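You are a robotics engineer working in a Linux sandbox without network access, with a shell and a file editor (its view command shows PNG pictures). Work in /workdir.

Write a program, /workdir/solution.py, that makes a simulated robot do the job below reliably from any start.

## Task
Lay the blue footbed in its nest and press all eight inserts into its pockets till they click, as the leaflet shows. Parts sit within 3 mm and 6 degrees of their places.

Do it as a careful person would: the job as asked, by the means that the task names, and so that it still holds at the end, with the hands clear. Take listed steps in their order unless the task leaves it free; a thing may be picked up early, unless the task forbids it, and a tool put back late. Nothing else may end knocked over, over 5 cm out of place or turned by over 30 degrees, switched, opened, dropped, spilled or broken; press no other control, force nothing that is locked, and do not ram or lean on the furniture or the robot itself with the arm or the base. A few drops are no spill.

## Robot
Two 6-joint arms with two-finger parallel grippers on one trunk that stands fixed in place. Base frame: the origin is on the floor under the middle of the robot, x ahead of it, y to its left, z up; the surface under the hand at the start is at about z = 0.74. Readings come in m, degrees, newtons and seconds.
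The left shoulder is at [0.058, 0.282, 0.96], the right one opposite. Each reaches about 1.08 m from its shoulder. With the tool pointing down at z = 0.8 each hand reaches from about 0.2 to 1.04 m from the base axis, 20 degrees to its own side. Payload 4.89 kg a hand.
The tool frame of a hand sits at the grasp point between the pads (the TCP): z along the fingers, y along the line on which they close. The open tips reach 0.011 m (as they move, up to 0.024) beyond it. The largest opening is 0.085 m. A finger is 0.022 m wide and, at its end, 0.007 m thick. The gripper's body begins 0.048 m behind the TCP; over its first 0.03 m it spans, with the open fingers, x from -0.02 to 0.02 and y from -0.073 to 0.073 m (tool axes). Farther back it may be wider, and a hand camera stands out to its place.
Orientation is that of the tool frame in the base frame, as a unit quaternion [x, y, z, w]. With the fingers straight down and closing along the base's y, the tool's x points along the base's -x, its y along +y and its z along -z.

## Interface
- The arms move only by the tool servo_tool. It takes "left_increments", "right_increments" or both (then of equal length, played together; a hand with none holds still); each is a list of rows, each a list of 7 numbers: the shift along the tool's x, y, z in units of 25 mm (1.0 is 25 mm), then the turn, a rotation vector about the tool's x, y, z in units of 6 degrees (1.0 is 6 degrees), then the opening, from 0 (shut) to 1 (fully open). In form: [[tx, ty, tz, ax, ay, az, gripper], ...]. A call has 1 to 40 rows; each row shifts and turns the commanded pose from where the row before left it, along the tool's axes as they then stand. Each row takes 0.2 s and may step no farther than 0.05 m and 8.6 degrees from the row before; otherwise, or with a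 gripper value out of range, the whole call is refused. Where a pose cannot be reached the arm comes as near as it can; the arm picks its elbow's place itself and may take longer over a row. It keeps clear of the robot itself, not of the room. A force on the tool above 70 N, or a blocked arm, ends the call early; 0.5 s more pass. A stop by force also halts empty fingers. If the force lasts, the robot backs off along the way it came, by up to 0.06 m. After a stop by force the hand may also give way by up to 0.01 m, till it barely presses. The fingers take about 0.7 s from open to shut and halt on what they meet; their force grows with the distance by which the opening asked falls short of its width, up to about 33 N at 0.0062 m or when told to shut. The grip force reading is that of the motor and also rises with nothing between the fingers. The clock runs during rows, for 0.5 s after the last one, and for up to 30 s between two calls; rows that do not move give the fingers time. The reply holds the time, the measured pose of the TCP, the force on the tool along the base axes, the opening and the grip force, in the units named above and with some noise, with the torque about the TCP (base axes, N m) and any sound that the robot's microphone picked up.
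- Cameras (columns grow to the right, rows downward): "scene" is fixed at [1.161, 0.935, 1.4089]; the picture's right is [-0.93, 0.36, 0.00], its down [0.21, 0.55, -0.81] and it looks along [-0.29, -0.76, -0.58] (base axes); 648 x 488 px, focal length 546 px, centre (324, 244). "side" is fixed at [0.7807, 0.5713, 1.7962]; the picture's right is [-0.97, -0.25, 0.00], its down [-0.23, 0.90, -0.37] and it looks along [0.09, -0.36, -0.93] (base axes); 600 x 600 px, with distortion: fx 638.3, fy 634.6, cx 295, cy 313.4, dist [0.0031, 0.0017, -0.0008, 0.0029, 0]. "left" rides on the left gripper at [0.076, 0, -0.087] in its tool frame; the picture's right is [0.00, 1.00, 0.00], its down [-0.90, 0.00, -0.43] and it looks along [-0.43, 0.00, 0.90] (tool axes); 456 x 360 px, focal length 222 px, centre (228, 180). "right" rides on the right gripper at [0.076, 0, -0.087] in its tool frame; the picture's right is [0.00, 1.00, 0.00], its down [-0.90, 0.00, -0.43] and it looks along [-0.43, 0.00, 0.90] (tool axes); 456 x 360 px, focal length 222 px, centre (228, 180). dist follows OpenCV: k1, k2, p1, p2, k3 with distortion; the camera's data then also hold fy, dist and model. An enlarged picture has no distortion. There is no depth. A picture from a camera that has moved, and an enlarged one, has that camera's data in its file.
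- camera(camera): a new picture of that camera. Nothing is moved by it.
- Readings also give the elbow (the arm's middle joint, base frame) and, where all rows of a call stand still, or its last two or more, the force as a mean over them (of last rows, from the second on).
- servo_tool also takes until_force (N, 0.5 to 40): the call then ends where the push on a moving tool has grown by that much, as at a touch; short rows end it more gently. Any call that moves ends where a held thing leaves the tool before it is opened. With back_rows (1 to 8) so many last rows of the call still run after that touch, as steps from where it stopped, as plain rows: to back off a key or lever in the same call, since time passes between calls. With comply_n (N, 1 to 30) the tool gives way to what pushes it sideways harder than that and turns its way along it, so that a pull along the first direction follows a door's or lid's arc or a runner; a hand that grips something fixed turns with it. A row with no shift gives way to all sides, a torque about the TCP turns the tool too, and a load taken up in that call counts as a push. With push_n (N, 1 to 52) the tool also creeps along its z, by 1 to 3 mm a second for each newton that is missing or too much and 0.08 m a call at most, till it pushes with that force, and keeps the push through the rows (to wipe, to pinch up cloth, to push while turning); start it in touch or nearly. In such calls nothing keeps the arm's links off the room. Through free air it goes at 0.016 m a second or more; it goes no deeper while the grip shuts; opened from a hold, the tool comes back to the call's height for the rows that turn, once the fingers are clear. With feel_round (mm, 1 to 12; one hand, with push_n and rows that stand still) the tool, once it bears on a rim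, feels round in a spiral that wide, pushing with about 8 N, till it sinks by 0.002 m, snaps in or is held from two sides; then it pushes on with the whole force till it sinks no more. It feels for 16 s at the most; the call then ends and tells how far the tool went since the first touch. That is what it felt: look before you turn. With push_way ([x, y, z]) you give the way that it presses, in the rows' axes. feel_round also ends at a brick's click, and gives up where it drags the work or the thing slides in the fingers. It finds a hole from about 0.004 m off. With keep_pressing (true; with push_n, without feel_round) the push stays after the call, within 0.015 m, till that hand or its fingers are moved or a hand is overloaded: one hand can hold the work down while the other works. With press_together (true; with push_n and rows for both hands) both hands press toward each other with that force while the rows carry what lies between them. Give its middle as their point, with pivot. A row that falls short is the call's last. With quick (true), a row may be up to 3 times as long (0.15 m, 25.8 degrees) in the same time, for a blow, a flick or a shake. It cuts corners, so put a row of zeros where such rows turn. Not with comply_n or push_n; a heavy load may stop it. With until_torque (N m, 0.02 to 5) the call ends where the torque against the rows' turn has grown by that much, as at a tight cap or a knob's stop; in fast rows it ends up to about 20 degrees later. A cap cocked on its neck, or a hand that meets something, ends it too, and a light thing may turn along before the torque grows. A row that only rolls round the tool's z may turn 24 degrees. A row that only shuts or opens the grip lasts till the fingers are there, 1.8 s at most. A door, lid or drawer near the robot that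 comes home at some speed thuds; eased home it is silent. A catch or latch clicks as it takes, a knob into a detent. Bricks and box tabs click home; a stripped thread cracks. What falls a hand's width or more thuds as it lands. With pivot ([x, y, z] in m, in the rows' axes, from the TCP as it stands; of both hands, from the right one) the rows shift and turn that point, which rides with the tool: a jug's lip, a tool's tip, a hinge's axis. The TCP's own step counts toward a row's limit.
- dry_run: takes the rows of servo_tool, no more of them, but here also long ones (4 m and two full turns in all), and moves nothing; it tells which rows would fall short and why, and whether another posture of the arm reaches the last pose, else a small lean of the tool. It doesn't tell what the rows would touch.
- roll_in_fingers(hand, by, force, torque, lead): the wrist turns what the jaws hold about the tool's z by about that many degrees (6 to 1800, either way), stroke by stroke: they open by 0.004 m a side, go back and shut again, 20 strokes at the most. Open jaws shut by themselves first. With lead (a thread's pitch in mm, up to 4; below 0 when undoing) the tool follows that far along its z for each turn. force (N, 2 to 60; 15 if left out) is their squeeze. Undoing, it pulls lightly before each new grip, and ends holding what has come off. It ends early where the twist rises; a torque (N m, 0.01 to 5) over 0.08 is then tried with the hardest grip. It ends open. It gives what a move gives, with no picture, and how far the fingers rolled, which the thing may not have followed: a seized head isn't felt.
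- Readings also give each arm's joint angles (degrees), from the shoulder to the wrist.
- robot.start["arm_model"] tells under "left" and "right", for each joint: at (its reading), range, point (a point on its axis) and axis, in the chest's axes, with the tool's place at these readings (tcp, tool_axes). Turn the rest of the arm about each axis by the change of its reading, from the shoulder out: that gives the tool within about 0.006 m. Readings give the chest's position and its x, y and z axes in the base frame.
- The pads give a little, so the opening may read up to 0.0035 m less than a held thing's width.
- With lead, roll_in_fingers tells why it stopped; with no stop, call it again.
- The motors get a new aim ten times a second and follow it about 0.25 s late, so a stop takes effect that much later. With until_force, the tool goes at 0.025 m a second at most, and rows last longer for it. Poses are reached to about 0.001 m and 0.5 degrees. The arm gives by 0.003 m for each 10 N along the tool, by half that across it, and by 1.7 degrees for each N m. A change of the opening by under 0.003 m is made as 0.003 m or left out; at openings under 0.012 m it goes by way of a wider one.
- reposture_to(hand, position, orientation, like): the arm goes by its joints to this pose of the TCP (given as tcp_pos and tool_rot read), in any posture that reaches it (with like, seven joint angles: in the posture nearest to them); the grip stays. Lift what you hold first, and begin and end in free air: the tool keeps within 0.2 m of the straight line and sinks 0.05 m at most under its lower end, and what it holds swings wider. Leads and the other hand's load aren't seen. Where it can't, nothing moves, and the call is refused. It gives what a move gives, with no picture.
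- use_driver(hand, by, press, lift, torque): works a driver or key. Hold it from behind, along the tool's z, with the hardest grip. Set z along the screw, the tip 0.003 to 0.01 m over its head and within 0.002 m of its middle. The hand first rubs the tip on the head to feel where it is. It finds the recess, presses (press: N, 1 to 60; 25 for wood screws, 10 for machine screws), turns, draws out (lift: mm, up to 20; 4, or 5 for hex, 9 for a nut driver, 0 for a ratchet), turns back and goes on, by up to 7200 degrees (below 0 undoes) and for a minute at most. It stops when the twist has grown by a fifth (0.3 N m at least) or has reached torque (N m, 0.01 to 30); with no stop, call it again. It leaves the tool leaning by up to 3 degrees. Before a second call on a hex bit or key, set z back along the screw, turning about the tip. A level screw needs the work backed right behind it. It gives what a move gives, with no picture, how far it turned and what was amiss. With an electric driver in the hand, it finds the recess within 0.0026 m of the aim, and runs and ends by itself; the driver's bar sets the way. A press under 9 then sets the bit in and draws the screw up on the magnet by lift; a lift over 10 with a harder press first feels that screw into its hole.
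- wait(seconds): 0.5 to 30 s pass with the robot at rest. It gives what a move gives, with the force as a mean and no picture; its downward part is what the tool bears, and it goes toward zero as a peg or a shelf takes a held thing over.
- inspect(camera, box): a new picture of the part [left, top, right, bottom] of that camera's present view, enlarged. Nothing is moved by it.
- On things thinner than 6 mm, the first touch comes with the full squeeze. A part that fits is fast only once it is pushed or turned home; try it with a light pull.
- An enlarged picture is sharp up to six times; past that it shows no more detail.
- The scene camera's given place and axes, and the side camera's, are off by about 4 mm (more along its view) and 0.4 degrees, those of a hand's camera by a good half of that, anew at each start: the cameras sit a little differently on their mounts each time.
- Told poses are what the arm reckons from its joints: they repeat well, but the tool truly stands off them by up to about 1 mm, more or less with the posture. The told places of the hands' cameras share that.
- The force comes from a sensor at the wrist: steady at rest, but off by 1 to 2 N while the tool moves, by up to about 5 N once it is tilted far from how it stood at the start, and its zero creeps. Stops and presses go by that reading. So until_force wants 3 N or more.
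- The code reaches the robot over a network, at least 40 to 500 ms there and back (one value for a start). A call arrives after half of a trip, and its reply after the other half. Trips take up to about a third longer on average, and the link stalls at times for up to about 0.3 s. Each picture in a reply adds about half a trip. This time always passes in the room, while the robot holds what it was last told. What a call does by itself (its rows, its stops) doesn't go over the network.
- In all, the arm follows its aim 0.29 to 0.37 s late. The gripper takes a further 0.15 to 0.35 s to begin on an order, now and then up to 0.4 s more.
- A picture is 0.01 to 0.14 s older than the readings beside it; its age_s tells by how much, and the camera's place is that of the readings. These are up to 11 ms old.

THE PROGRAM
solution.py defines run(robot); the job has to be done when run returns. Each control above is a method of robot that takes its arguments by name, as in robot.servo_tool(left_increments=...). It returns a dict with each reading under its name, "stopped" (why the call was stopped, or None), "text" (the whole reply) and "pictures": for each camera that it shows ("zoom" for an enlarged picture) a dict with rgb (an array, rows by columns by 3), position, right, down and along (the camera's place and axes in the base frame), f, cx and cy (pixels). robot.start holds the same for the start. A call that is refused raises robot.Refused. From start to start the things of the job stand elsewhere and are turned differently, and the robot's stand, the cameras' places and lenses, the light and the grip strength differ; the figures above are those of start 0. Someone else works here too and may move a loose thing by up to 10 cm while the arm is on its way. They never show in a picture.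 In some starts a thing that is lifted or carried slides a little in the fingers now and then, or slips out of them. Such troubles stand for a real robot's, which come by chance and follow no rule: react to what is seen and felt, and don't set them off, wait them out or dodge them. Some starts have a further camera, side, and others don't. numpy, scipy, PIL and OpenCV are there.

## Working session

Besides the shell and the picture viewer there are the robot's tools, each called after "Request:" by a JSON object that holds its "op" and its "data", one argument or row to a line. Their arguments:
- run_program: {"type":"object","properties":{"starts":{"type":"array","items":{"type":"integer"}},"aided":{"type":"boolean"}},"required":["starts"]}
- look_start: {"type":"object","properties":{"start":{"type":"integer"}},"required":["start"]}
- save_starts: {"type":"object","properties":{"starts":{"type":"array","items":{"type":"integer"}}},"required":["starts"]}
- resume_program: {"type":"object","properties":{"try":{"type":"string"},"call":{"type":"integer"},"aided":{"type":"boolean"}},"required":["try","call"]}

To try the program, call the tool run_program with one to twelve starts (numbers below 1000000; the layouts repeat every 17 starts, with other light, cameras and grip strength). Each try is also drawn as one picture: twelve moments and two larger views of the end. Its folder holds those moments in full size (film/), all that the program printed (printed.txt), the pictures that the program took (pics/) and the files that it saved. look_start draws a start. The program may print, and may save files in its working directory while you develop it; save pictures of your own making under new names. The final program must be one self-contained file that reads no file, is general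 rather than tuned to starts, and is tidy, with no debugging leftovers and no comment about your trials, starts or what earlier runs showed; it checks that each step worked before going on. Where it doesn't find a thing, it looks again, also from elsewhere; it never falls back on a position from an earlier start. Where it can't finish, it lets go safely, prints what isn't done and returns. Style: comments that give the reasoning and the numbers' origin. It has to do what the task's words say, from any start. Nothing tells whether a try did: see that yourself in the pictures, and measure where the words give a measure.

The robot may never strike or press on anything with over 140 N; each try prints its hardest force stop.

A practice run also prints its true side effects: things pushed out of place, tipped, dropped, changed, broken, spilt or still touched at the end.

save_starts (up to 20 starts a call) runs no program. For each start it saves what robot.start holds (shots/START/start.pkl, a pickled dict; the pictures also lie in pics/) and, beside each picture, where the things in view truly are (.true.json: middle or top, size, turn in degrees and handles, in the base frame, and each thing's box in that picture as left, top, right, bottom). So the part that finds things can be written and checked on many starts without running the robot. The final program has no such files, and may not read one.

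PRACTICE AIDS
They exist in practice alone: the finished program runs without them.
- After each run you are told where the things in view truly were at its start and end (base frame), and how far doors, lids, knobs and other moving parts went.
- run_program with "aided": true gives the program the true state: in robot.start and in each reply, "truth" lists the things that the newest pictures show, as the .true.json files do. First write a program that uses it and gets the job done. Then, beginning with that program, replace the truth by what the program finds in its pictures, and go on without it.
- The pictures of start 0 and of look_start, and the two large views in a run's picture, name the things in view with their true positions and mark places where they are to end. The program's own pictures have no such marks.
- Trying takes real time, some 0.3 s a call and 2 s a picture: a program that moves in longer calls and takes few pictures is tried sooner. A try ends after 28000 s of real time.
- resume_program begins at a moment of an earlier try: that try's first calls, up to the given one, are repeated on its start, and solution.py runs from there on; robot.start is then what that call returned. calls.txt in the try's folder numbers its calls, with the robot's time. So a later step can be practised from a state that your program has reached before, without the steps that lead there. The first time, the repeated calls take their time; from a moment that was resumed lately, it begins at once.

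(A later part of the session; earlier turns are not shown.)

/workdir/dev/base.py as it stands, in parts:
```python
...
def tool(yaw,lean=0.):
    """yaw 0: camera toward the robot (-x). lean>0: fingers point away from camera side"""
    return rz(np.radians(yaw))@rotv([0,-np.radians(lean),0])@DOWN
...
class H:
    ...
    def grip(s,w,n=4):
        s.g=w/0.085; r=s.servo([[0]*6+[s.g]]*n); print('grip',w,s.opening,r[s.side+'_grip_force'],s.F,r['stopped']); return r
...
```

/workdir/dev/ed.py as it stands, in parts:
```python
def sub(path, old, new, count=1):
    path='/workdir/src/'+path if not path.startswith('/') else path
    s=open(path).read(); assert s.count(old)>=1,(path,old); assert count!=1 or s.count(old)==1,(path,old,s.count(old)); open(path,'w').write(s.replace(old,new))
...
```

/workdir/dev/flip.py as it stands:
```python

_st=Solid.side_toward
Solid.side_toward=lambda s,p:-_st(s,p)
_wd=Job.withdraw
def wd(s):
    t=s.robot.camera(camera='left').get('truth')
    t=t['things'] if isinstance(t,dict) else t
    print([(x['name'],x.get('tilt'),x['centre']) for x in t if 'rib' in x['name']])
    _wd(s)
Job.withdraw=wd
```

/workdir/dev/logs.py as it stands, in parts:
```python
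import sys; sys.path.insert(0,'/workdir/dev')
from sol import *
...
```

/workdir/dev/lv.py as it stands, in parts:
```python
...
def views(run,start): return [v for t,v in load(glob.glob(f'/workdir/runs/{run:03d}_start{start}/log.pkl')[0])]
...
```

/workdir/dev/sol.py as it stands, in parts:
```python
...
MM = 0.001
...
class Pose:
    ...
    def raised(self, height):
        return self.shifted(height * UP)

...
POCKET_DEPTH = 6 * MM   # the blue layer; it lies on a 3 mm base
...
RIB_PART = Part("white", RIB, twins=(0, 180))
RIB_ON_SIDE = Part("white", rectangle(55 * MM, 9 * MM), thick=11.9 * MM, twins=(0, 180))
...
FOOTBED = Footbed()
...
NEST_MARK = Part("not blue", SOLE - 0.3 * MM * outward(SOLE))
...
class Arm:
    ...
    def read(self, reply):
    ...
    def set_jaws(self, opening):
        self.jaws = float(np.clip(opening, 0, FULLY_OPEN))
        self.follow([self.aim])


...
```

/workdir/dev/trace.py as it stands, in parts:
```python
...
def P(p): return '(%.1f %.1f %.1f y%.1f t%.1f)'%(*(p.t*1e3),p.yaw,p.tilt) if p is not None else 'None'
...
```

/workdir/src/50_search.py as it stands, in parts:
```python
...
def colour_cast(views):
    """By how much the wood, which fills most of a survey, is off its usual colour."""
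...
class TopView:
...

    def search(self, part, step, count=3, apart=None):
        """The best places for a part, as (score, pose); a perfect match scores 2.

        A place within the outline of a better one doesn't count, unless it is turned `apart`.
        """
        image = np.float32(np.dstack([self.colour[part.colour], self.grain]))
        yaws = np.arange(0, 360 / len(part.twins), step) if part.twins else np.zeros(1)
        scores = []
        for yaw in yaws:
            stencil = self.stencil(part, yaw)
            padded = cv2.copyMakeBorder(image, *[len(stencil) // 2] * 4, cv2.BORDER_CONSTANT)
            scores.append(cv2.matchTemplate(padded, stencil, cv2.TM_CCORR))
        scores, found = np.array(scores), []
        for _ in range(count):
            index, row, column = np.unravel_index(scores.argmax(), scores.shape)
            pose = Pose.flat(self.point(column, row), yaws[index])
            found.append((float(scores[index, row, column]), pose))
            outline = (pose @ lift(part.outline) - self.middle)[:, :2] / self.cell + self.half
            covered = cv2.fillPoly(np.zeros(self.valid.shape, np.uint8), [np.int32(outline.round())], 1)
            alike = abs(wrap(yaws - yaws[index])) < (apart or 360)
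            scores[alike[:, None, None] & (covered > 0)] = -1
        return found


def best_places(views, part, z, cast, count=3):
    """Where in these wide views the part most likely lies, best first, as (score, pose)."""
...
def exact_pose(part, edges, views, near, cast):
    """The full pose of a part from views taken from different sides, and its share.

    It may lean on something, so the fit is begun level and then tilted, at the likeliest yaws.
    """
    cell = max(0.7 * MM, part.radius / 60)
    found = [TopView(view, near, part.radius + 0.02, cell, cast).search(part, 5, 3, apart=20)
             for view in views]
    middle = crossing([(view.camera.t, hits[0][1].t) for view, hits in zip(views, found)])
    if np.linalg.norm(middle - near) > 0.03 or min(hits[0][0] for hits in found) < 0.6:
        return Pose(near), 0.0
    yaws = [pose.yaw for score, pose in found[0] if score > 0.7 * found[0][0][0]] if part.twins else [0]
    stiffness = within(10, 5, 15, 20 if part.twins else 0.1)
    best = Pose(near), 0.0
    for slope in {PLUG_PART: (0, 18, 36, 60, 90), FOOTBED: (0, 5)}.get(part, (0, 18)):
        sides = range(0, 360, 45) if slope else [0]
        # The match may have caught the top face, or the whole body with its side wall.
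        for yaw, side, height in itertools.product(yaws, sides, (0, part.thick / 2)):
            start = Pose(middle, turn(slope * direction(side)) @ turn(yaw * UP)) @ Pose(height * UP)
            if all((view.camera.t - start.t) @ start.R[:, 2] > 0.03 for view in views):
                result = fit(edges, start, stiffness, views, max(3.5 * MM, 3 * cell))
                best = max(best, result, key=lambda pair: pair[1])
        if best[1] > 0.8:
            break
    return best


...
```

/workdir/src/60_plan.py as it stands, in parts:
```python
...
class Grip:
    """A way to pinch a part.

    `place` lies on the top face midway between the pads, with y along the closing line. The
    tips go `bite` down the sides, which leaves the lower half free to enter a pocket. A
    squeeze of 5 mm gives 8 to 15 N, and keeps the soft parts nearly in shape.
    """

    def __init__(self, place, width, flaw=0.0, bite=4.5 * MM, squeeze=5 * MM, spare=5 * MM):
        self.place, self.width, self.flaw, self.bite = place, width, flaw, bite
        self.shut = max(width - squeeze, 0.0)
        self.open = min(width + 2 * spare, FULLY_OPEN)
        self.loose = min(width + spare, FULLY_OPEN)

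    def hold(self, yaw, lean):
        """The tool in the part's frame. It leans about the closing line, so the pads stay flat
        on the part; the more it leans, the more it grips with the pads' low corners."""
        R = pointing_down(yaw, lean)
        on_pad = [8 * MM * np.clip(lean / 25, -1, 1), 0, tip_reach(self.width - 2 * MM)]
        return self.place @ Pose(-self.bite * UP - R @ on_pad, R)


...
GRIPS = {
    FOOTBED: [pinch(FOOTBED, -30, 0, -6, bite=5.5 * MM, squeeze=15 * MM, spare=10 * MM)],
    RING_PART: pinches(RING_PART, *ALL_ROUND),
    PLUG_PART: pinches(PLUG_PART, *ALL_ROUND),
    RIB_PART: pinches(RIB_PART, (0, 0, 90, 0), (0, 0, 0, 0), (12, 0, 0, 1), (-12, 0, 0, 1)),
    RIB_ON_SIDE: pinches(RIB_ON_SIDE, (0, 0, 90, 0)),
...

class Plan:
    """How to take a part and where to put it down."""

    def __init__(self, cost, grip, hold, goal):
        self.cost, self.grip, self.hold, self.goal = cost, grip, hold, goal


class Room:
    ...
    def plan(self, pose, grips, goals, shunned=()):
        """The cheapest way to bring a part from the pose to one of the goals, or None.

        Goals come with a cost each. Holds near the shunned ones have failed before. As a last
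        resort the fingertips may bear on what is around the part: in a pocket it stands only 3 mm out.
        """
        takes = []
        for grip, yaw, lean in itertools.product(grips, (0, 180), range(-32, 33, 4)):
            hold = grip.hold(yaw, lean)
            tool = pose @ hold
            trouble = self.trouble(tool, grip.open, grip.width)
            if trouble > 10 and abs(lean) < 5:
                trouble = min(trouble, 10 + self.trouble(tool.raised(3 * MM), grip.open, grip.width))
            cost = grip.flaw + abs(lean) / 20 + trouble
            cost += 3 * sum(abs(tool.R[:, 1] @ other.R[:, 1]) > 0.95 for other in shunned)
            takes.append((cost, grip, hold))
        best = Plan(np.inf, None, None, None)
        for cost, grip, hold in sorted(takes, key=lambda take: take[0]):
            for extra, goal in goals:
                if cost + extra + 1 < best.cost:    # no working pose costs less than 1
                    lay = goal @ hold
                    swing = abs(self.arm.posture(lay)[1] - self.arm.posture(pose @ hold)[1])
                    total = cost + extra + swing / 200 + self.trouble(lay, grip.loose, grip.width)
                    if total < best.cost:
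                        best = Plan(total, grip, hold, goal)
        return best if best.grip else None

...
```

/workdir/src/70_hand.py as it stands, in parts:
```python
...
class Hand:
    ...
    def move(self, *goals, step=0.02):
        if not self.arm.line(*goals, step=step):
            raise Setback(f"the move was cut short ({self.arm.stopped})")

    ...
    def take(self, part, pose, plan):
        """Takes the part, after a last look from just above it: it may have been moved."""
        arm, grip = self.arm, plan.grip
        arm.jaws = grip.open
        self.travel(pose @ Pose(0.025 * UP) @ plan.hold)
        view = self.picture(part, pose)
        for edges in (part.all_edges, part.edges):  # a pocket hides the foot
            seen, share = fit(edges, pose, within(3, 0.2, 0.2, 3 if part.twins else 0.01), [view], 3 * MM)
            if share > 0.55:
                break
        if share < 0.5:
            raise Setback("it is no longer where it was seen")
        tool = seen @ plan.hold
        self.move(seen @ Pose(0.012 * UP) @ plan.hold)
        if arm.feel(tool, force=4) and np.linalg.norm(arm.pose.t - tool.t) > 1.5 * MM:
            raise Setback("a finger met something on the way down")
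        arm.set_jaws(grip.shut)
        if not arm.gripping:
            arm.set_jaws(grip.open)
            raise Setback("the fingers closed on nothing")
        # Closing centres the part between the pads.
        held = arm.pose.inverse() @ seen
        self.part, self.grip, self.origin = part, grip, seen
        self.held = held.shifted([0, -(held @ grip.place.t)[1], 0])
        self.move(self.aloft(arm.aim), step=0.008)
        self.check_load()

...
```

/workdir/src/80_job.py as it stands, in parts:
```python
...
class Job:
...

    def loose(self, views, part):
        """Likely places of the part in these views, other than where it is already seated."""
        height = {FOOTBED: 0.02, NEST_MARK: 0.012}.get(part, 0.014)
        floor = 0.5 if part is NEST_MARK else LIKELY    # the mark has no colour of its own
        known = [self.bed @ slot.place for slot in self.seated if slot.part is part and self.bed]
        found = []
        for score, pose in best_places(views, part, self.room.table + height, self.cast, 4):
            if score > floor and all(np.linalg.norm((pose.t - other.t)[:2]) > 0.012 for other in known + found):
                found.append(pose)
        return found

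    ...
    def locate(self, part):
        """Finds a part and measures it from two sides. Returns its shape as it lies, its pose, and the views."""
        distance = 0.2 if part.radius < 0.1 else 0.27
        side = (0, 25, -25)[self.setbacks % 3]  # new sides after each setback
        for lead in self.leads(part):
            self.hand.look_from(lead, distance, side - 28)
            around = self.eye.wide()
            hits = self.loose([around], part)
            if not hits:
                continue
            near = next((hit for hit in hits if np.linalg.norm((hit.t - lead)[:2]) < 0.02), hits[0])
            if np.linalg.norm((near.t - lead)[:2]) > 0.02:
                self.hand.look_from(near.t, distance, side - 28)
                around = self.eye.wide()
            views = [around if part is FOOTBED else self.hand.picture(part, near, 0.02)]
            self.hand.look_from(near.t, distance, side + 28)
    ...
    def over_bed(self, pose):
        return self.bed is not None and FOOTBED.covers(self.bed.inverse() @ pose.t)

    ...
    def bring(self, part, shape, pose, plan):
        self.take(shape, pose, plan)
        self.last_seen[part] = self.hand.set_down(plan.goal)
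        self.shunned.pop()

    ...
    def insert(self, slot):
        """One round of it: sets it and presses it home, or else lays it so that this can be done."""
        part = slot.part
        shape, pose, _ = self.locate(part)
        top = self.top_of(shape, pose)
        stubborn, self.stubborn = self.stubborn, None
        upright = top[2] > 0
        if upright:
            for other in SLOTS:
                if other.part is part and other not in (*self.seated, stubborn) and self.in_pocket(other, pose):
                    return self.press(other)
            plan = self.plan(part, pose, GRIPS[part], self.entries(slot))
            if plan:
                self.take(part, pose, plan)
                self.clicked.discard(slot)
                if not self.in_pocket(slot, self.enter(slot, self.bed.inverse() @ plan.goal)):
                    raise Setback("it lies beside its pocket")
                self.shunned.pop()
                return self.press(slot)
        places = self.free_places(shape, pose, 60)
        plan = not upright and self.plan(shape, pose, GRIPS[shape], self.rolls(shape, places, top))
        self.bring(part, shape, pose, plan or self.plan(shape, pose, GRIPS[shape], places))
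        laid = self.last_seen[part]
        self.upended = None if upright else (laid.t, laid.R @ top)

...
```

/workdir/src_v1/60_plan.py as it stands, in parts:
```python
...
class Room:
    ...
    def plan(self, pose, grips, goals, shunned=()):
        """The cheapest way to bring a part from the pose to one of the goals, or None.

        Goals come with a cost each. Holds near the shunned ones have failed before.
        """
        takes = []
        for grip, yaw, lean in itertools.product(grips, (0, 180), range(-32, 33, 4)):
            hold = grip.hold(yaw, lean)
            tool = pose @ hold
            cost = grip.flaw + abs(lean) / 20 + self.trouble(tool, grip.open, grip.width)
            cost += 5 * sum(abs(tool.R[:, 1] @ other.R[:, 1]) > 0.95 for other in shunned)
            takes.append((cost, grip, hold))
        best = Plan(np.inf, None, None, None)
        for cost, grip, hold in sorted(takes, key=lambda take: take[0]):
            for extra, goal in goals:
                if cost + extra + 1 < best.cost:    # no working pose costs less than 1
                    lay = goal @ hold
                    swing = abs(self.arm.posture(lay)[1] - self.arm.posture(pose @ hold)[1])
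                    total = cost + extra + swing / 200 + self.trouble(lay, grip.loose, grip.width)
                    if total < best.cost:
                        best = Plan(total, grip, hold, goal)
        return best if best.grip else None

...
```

```bash
cd /workdir/dev && cat > /tmp/e.py <<'E'
import sys; sys.path.insert(0,'/workdir/dev')
from ed import *
sub('60_plan.py',''' As a last
        resort the fingertips may bear on what is around the part: in a pocket it stands only 3 mm out.
''','\n')
sub('60_plan.py','''            trouble = self.trouble(tool, grip.open, grip.width)
            if trouble > 10 and abs(lean) < 5:
                trouble = min(trouble, 10 + self.trouble(tool.raised(3 * MM), grip.open, grip.width))
            cost = grip.flaw + abs(lean) / 20 + trouble
''','''            cost = grip.flaw + abs(lean) / 20 + self.trouble(tool, grip.open, grip.width)
''')
sub('60_plan.py','''    squeeze of 5 mm gives 8 to 15 N, and keeps the soft parts nearly in shape.
    """

    def __init__(self, place, width, flaw=0.0, bite=4.5 * MM, squeeze=5 * MM, spare=5 * MM):
        self.place, self.width, self.flaw, self.bite = place, width, flaw, bite
''','''    squeeze of 5 mm gives 8 to 15 N, and keeps the soft parts nearly in shape. Before the fingers
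    close, the hand is told to go `dig` farther down, against what lies round the part.
    """

    def __init__(self, place, width, flaw=0.0, bite=4.5 * MM, squeeze=5 * MM, spare=5 * MM, dig=0.0):
        self.place, self.width, self.flaw, self.bite, self.dig = place, width, flaw, bite, dig
''')
sub('60_plan.py','''

class Plan:''','''# In a pocket an insert stands only 3 mm out. The tips get hold of that only if they are pressed on
# the footbed close beside it; the 7 mm that the arm then gives make about 8 N.
POCKET_GRIPS = {
    part: [Grip(grip.place, grip.width, grip.flaw + 10, 2 * MM, 8 * MM, 2.5 * MM, dig=8 * MM) for grip in grips]
    for part, grips in GRIPS.items()}


class Plan:''')
sub('70_hand.py','''        arm.set_jaws(grip.shut)
        if not arm.gripping:''','''        if grip.dig:
            self.move(tool.raised(-grip.dig), step=2 * MM)
        arm.set_jaws(grip.shut)
        if not arm.gripping:''')
sub('80_job.py','''        self.bring(part, shape, pose, plan or self.plan(shape, pose, GRIPS[shape], places))
''','''        sunk = self.over_bed(pose) and pose.t[2] < self.bed.t[2] + POCKET_DEPTH
        grips = GRIPS[shape] + (POCKET_GRIPS[shape] if sunk else [])
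        self.bring(part, shape, pose, plan or self.plan(shape, pose, grips, places))
''')
sub('50_search.py','''    def search(self, part, step, count=3, apart=None):''','''    def search(self, part, step, count=3, apart=None, pull=0.0):''')
sub('50_search.py','''unless it is turned `apart`.
''','''unless it is turned `apart`.
        Each metre from the middle costs `pull` in the ranking.
''')
sub('50_search.py','''        scores, found = np.array(scores), []
''','''        scores, found = np.array(scores), []
        handicap = pull * np.linalg.norm(self.points - self.middle, axis=-1)
''')
sub('50_search.py','np.unravel_index(scores.argmax(), scores.shape)','np.unravel_index((scores - handicap).argmax(), scores.shape)')
sub('50_search.py','''.search(part, 5, 3, apart=20)''','''.search(part, 5, 3, apart=20, pull=25)''')
sub('80_job.py','''    def loose(self, views, part):
        """Likely places of the part in these views, other than where it is already seated."""
        height = {FOOTBED: 0.02, NEST_MARK: 0.012}.get(part, 0.014)
''','''    def loose(self, views, part, z=None):
        """Likely places of the part in these views, other than where it is already seated."""
        z = z or self.room.table + {FOOTBED: 0.02, NEST_MARK: 0.012}.get(part, 0.014)
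''')
sub('80_job.py','best_places(views, part, self.room.table + height, self.cast, 4)','best_places(views, part, z, self.cast, 4)')
sub('80_job.py','hits = self.loose([around], part)','hits = self.loose([around], part, lead[2])')
E
python3 /tmp/e.py && ./build.sh dev/trace.py dev/flip.py && cat > t_pock.py <<'E'
from lv import *
import re
for st,c in ((8,(.8395,.2485,.764)),(16,(.8345,.167,.764))):
  V=views(17,st); cast=colour_cast(V[2:5]); c=np.array(c)
  T=open(f'/workdir/runs/017_start{st}/trace.txt').read()
  idx=sorted({int(m) for m in re.findall(r'v(\d+)\]  exact white',T.split("didn't click")[1])})
  ims=[]
  for i in (idx[:1] if st==8 else idx[:9]):
    a,v1,v2=V[i-3],V[i-2],V[i-1]
    hits=best_places([a],RIB_PART,c[2],cast,4)
    print(st,i,[('%.2f'%s,'%.0f'%(np.linalg.norm(p.t-c)*1e3)) for s,p in hits])
    near=[p for s,p in hits if np.linalg.norm(p.t-c)<.01]
    near=near[0].t if near else c
    print('    ',[(P(r[0]),'%.2f'%r[1]) for r in (exact_pose(s,e,[v1,v2],near,cast) for s,e in ((RIB_PART,RIB_PART.all_edges),(RIB_ON_SIDE,RIB_ON_SIDE.all_edges),(RIB_PART,RIB_PART.edges)))])
E
python3 t_pock.py; python3 lv.py 17 8 47 48 49; cp /tmp/a.png /tmp/b.png; python3 lv.py 17 16 58 59 60; python3 -c "
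import cv2,numpy as np; cv2.imwrite('/tmp/a.png',np.vstack([cv2.imread('/tmp/b.png'),cv2.imread('/tmp/a.png')]))"
```

```text
8 49 [('1.34', '1'), ('0.96', '84'), ('0.93', '65'), ('0.92', '19')]
     [('(839.9 249.3 767.6 y114.3 t11.2)', '0.96'), ('(840.9 250.2 769.0 y114.2 t3.9)', '0.54'), ('(839.9 249.3 767.6 y114.3 t9.4)', '0.95')]
16 60 [('1.44', '1'), ('1.40', '19'), ('1.04', '67'), ('0.88', '121')]
     [('(834.3 166.7 763.6 y132.0 t1.0)', '0.75'), ('(832.4 167.9 768.8 y132.1 t6.6)', '0.58'), ('(834.3 166.7 763.7 y132.1 t0.9)', '0.93')]
16 65 [('1.40', '19'), ('1.40', '1'), ('0.89', '54'), ('0.83', '81')]
     [('(834.5 166.9 763.0 y132.0 t0.8)', '0.75'), ('(832.8 168.1 768.1 y132.0 t4.3)', '0.57'), ('(834.5 166.9 763.0 y132.0 t0.1)', '0.94')]
16 71 [('1.48', '1'), ('1.42', '18'), ('1.26', '88'), ('0.99', '77')]
     [('(834.4 166.7 764.3 y132.2 t1.6)', '0.73'), ('(835.3 168.0 764.0 y131.9 t0.5)', '0.53'), ('(833.9 167.3 764.3 y132.0 t1.3)', '0.90')]
16 77 [('1.46', '1'), ('1.43', '19'), ('1.18', '82'), ('1.07', '68')]
     [('(834.5 167.0 762.6 y131.7 t0.7)', '0.70'), ('(833.2 166.3 763.7 y131.5 t16.6)', '0.54'), ('(834.6 167.0 762.6 y131.7 t0.6)', '0.98')]
16 83 [('1.46', '1'), ('1.42', '19'), ('1.18', '71'), ('0.91', '120')]
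     [('(834.9 166.8 763.4 y131.9 t1.3)', '0.77'), ('(832.9 167.9 768.5 y132.0 t7.4)', '0.53'), ('(834.9 166.8 763.4 y131.9 t1.0)', '0.97')]
16 88 [('1.41', '1'), ('1.37', '19'), ('0.84', '54'), ('0.81', '82')]
     [('(835.0 166.8 763.1 y131.9 t0.7)', '0.76'), ('(833.2 168.0 768.2 y131.9 t4.8)', '0.56'), ('(835.0 166.8 763.1 y131.9 t0.6)', '0.96')]
16 94 [('1.44', '1'), ('1.41', '19'), ('1.21', '75'), ('0.89', '76')]
     [('(835.0 166.8 763.1 y131.9 t0.1)', '0.76'), ('(833.4 165.9 764.7 y132.3 t12.9)', '0.55'), ('(835.0 166.8 763.2 y131.9 t0.6)', '0.93')]
16 100 [('1.43', '1'), ('1.39', '18'), ('1.14', '79'), ('1.06', '68')]
     [('(835.0 166.7 763.2 y131.7 t1.4)', '0.74'), ('(837.6 168.0 760.3 y132.1 t50.0)', '0.56'), ('(834.7 166.8 763.5 y131.7 t1.3)', '0.90')]
16 106 [('1.44', '1'), ('1.42', '19'), ('1.19', '80'), ('0.93', '83')]
     [('(834.9 166.5 763.7 y132.0 t0.8)', '0.78'), ('(833.5 165.9 764.6 y132.0 t9.8)', '0.54'), ('(834.9 166.5 763.8 y132.0 t1.3)', '0.96')]
```

View /tmp/a.png

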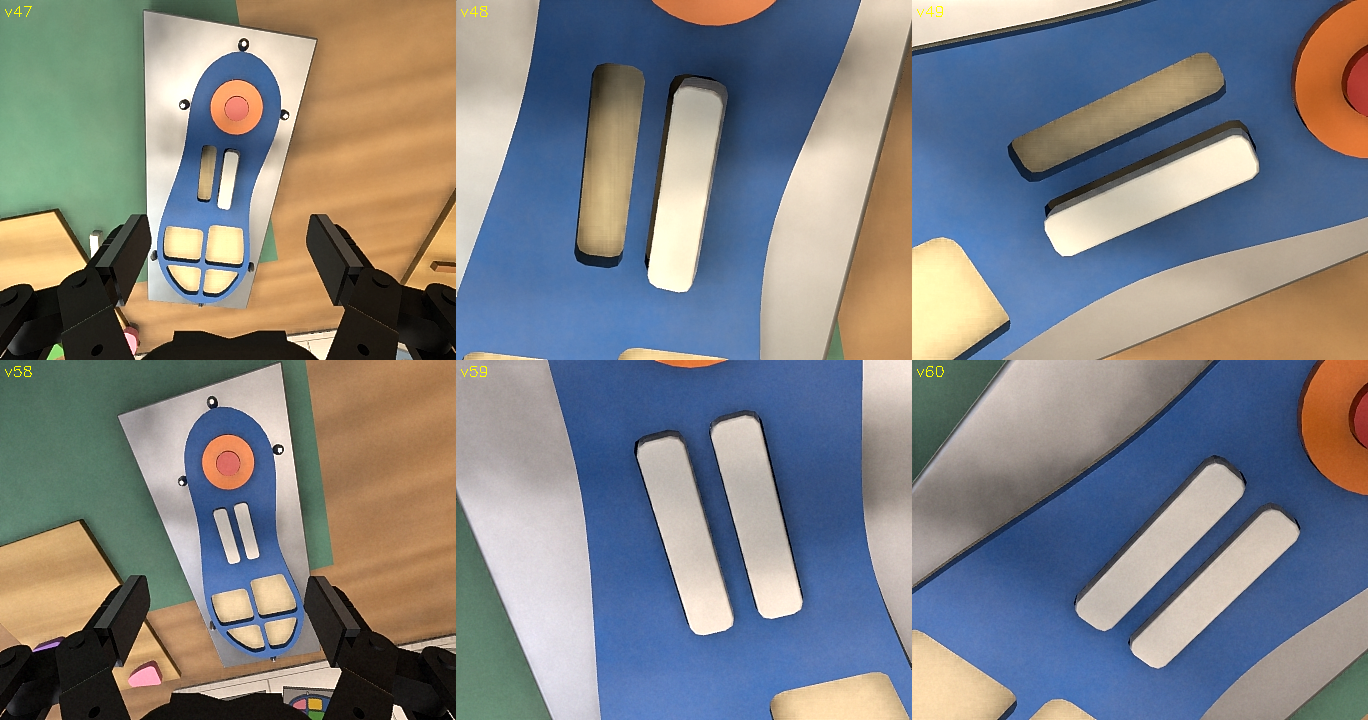

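```bash
cd /workdir; ls; wc -l src/*.py; cat dev/build.sh; cat dev/flip.py; cat dev/trace.py
```

```text
__pycache__
dev
lsstarts.py
pics
runs
shots
solution.py
src
src_v1
start0
trace.txt
    9 src/00_head.py
  131 src/10_geometry.py
  123 src/20_parts.py
  129 src/30_arm.py
  205 src/40_vision.py
  184 src/50_search.py
  196 src/60_plan.py
  169 src/70_hand.py
  499 src/80_job.py
 1645 total
#!/bin/sh
# usage: build.sh [dev tail ...]
cd /workdir; cat src/[0-9]*.py > dev/sol.py; cat dev/sol.py "$@" > solution.py; python3 -m py_compile solution.py

_st=Solid.side_toward
Solid.side_toward=lambda s,p:-_st(s,p)
_wd=Job.withdraw
def wd(s):
    t=s.robot.camera(camera='left').get('truth')
    t=t['things'] if isinstance(t,dict) else t
    print([(x['name'],x.get('tilt'),x['centre']) for x in t if 'rib' in x['name']])
    _wd(s)
Job.withdraw=wd


# ---- dev tracing
import pickle, time, traceback
LOG=[]; OUT=open('trace.txt','w'); STATE={}
def say(*a):
    arm=STATE.get('arm'); print('[%d v%d]'%(STATE.get('calls',0),len(LOG)),*a,file=OUT,flush=True)
def P(p): return '(%.1f %.1f %.1f y%.1f t%.1f)'%(*(p.t*1e3),p.yaw,p.tilt) if p is not None else 'None'
def D(a,b):
    s,r=a.offset_from(b); return 'd(%.2f %.2f %.2f | %.1f %.1f %.1f)'%(*(s*1e3),*r)
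def wrapm(cls,name,after=None,before=None):
    f=getattr(cls,name)
    def g(self,*a,**k):
        b=before(self,*a,**k) if before else None
        r=f(self,*a,**k)
        if after: after(self,r,b,*a,**k)
        return r
    setattr(cls,name,g)
wrapm(Eye,'as_view',lambda s,v,b,*a: LOG.append(('v',{k:((x.t,x.R) if isinstance(x,Pose) else x) for k,x in v.__dict__.items() if k!='tone'})))
def _read(s,r,b,reply):
    STATE['reply']=reply
    for l in reply['text'].split('\n'):
        if l.startswith('heard') or (l.startswith('stopped') and 'as much as was asked' not in l) or not (l.startswith(('left','right','chest','time','stopped')) or reply['time']==0): say('   text:',l[:200])
wrapm(Arm,'read',_read)
def F(s): r=STATE['reply']; return 'F%s op %.1f gf %.1f'%(r['left_wrist_force'],s.opening*1e3,r['left_grip_force'])
wrapm(Arm,'feel',lambda s,r,b,goal,force=3: say('  feel',force,r,D(s.pose,goal),F(s)))
wrapm(Arm,'set_jaws',lambda s,r,b,o: say('  jaws %.1f'%(o*1e3),F(s),D(s.pose,s.aim)))
wrapm(Arm,'trust_reading',before=lambda s: say('  astray',D(s.pose,s.aim)) if np.linalg.norm(s.pose.t-s.aim.t)>.0013 or np.linalg.norm(s.pose.offset_from(s.aim)[1])>.7 else None)
_fit=fit
def fit(*a,**k):
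    r=_fit(*a,**k); STATE.setdefault('fits',[]).append(r)
    if a[0] is NEST_MARK.edges and r[1]>.3: say('  markfit',D(r[0],a[1]),'%.2f'%r[1])
    return r
def last(): return STATE['fits'][-1]
_ex=exact_pose
def exact_pose(part,edges,views,near,cast):
    r=_ex(part,edges,views,near,cast); say(' exact',part.colour,P(r[0]),'%.2f'%r[1]); return r
wrapm(Eye,'calibrate',lambda s,r,b,*a: say(' calibrated',P(r),D(s.mount,Pose())))
wrapm(Room,'plan',lambda s,r,b,pose,grips,goals,*a: say(' plan',len(goals),r and ('cost %.1f w %.1f bite %.1f'%(r.cost,r.grip.width*1e3,r.grip.bite*1e3),'take',P(pose@r.hold),'goal',P(r.goal))) if a or r is None and 0 else None)
wrapm(Hand,'take',lambda s,r,b,part,pose,plan: say(' took',D(last()[0],pose),'%.2f'%last()[1],F(s.arm)))
ML=[]
def _ml(s,r,b,v):
    ML.append(dict(v=len(LOG),part=[k for k,x in globals().items() if x is s.part][0],grip=((s.grip.place.t,s.grip.place.R),s.grip.width),before=(b[0].t,b[0].R),after=(s.held.t,s.held.R)))
    sh=[x[1] for x in STATE['fits'][b[1]:]]; say(' in hand',D(s.held,b[0]),np.round(sh,2),F(s.arm))
wrapm(Hand,'measure_load',_ml,lambda s,v:(s.held,len(STATE['fits'])))
wrapm(Job,'measure_bed',lambda s,r,b,*a: say(' bed',D(s.bed,b),'%.2f'%last()[1]),lambda s,*a:s.bed)
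wrapm(Job,'in_pocket',lambda s,r,b,slot,pose: say(' pocket',r,D(pose,s.bed@slot.place)) if np.linalg.norm(pose.t-(s.bed@slot.place).t)<.03 else None)
wrapm(Job,'next_step',lambda s,r,b: say('==',r[0],'t',STATE['reply']['time']))
wrapm(Job,'find_mark',lambda s,r,b: say(' mark',P(r)))
wrapm(Job,'note_surroundings',lambda s,r,b,o: say(' room',{k:[P(x.to_own.inverse()) for x in v][:1] for k,v in s.room.solids.items()},len(s.room.ground)))
_si=Setback.__init__
def _init(s,*a): _si(s,*a); say('!! SETBACK',*a)
Setback.__init__=_init
wrapm(Job,'levelled',lambda s,r,b,part,e,pose,share,v: say(' levelled',D(r,pose),'%.2f'%last()[1]) if r is not pose else say(' not level'))
wrapm(Job,'lies_in_nest',lambda s,r,b,pose,v: say(' in nest',r,D(last()[0]@BED_PLACE,pose),'%.2f'%last()[1]))
wrapm(Job,'top_of',lambda s,r,b,shape,pose: say(' top',r,np.round(pose.R@r,2)) if r[2]<1 else None)
_fl=find_leaflet
def find_leaflet(*a):
    r=_fl(*a); say(' leaflet %.2f'%r[1]); return r
_feel=Arm.feel
def feel(s,goal,force=3.0):
    STATE['pre']=s.pose.offset_from(s.aim)[0]*1e3; return _feel(s,goal,force)
Arm.feel=feel
wrapm(Hand,'lower',lambda s,r,b,g: say('  lowered short %.2f'%(r*1e3),'pre',np.round(STATE['pre'],2),'goal',P(g)))
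class Counting:
    def __init__(s,r): s.r=r
    def __getattr__(s,n):
        x=getattr(s.r,n)
        if n in('start','Refused'): return x
        def g(**k): STATE['calls']=STATE.get('calls',0)+1; return x(**k)
        return g
_run=run
def run(robot):
    try: _run(Counting(robot))
    finally: pickle.dump(LOG,open('log.pkl','wb')); pickle.dump(ML,open('ml.pkl','wb'))
```

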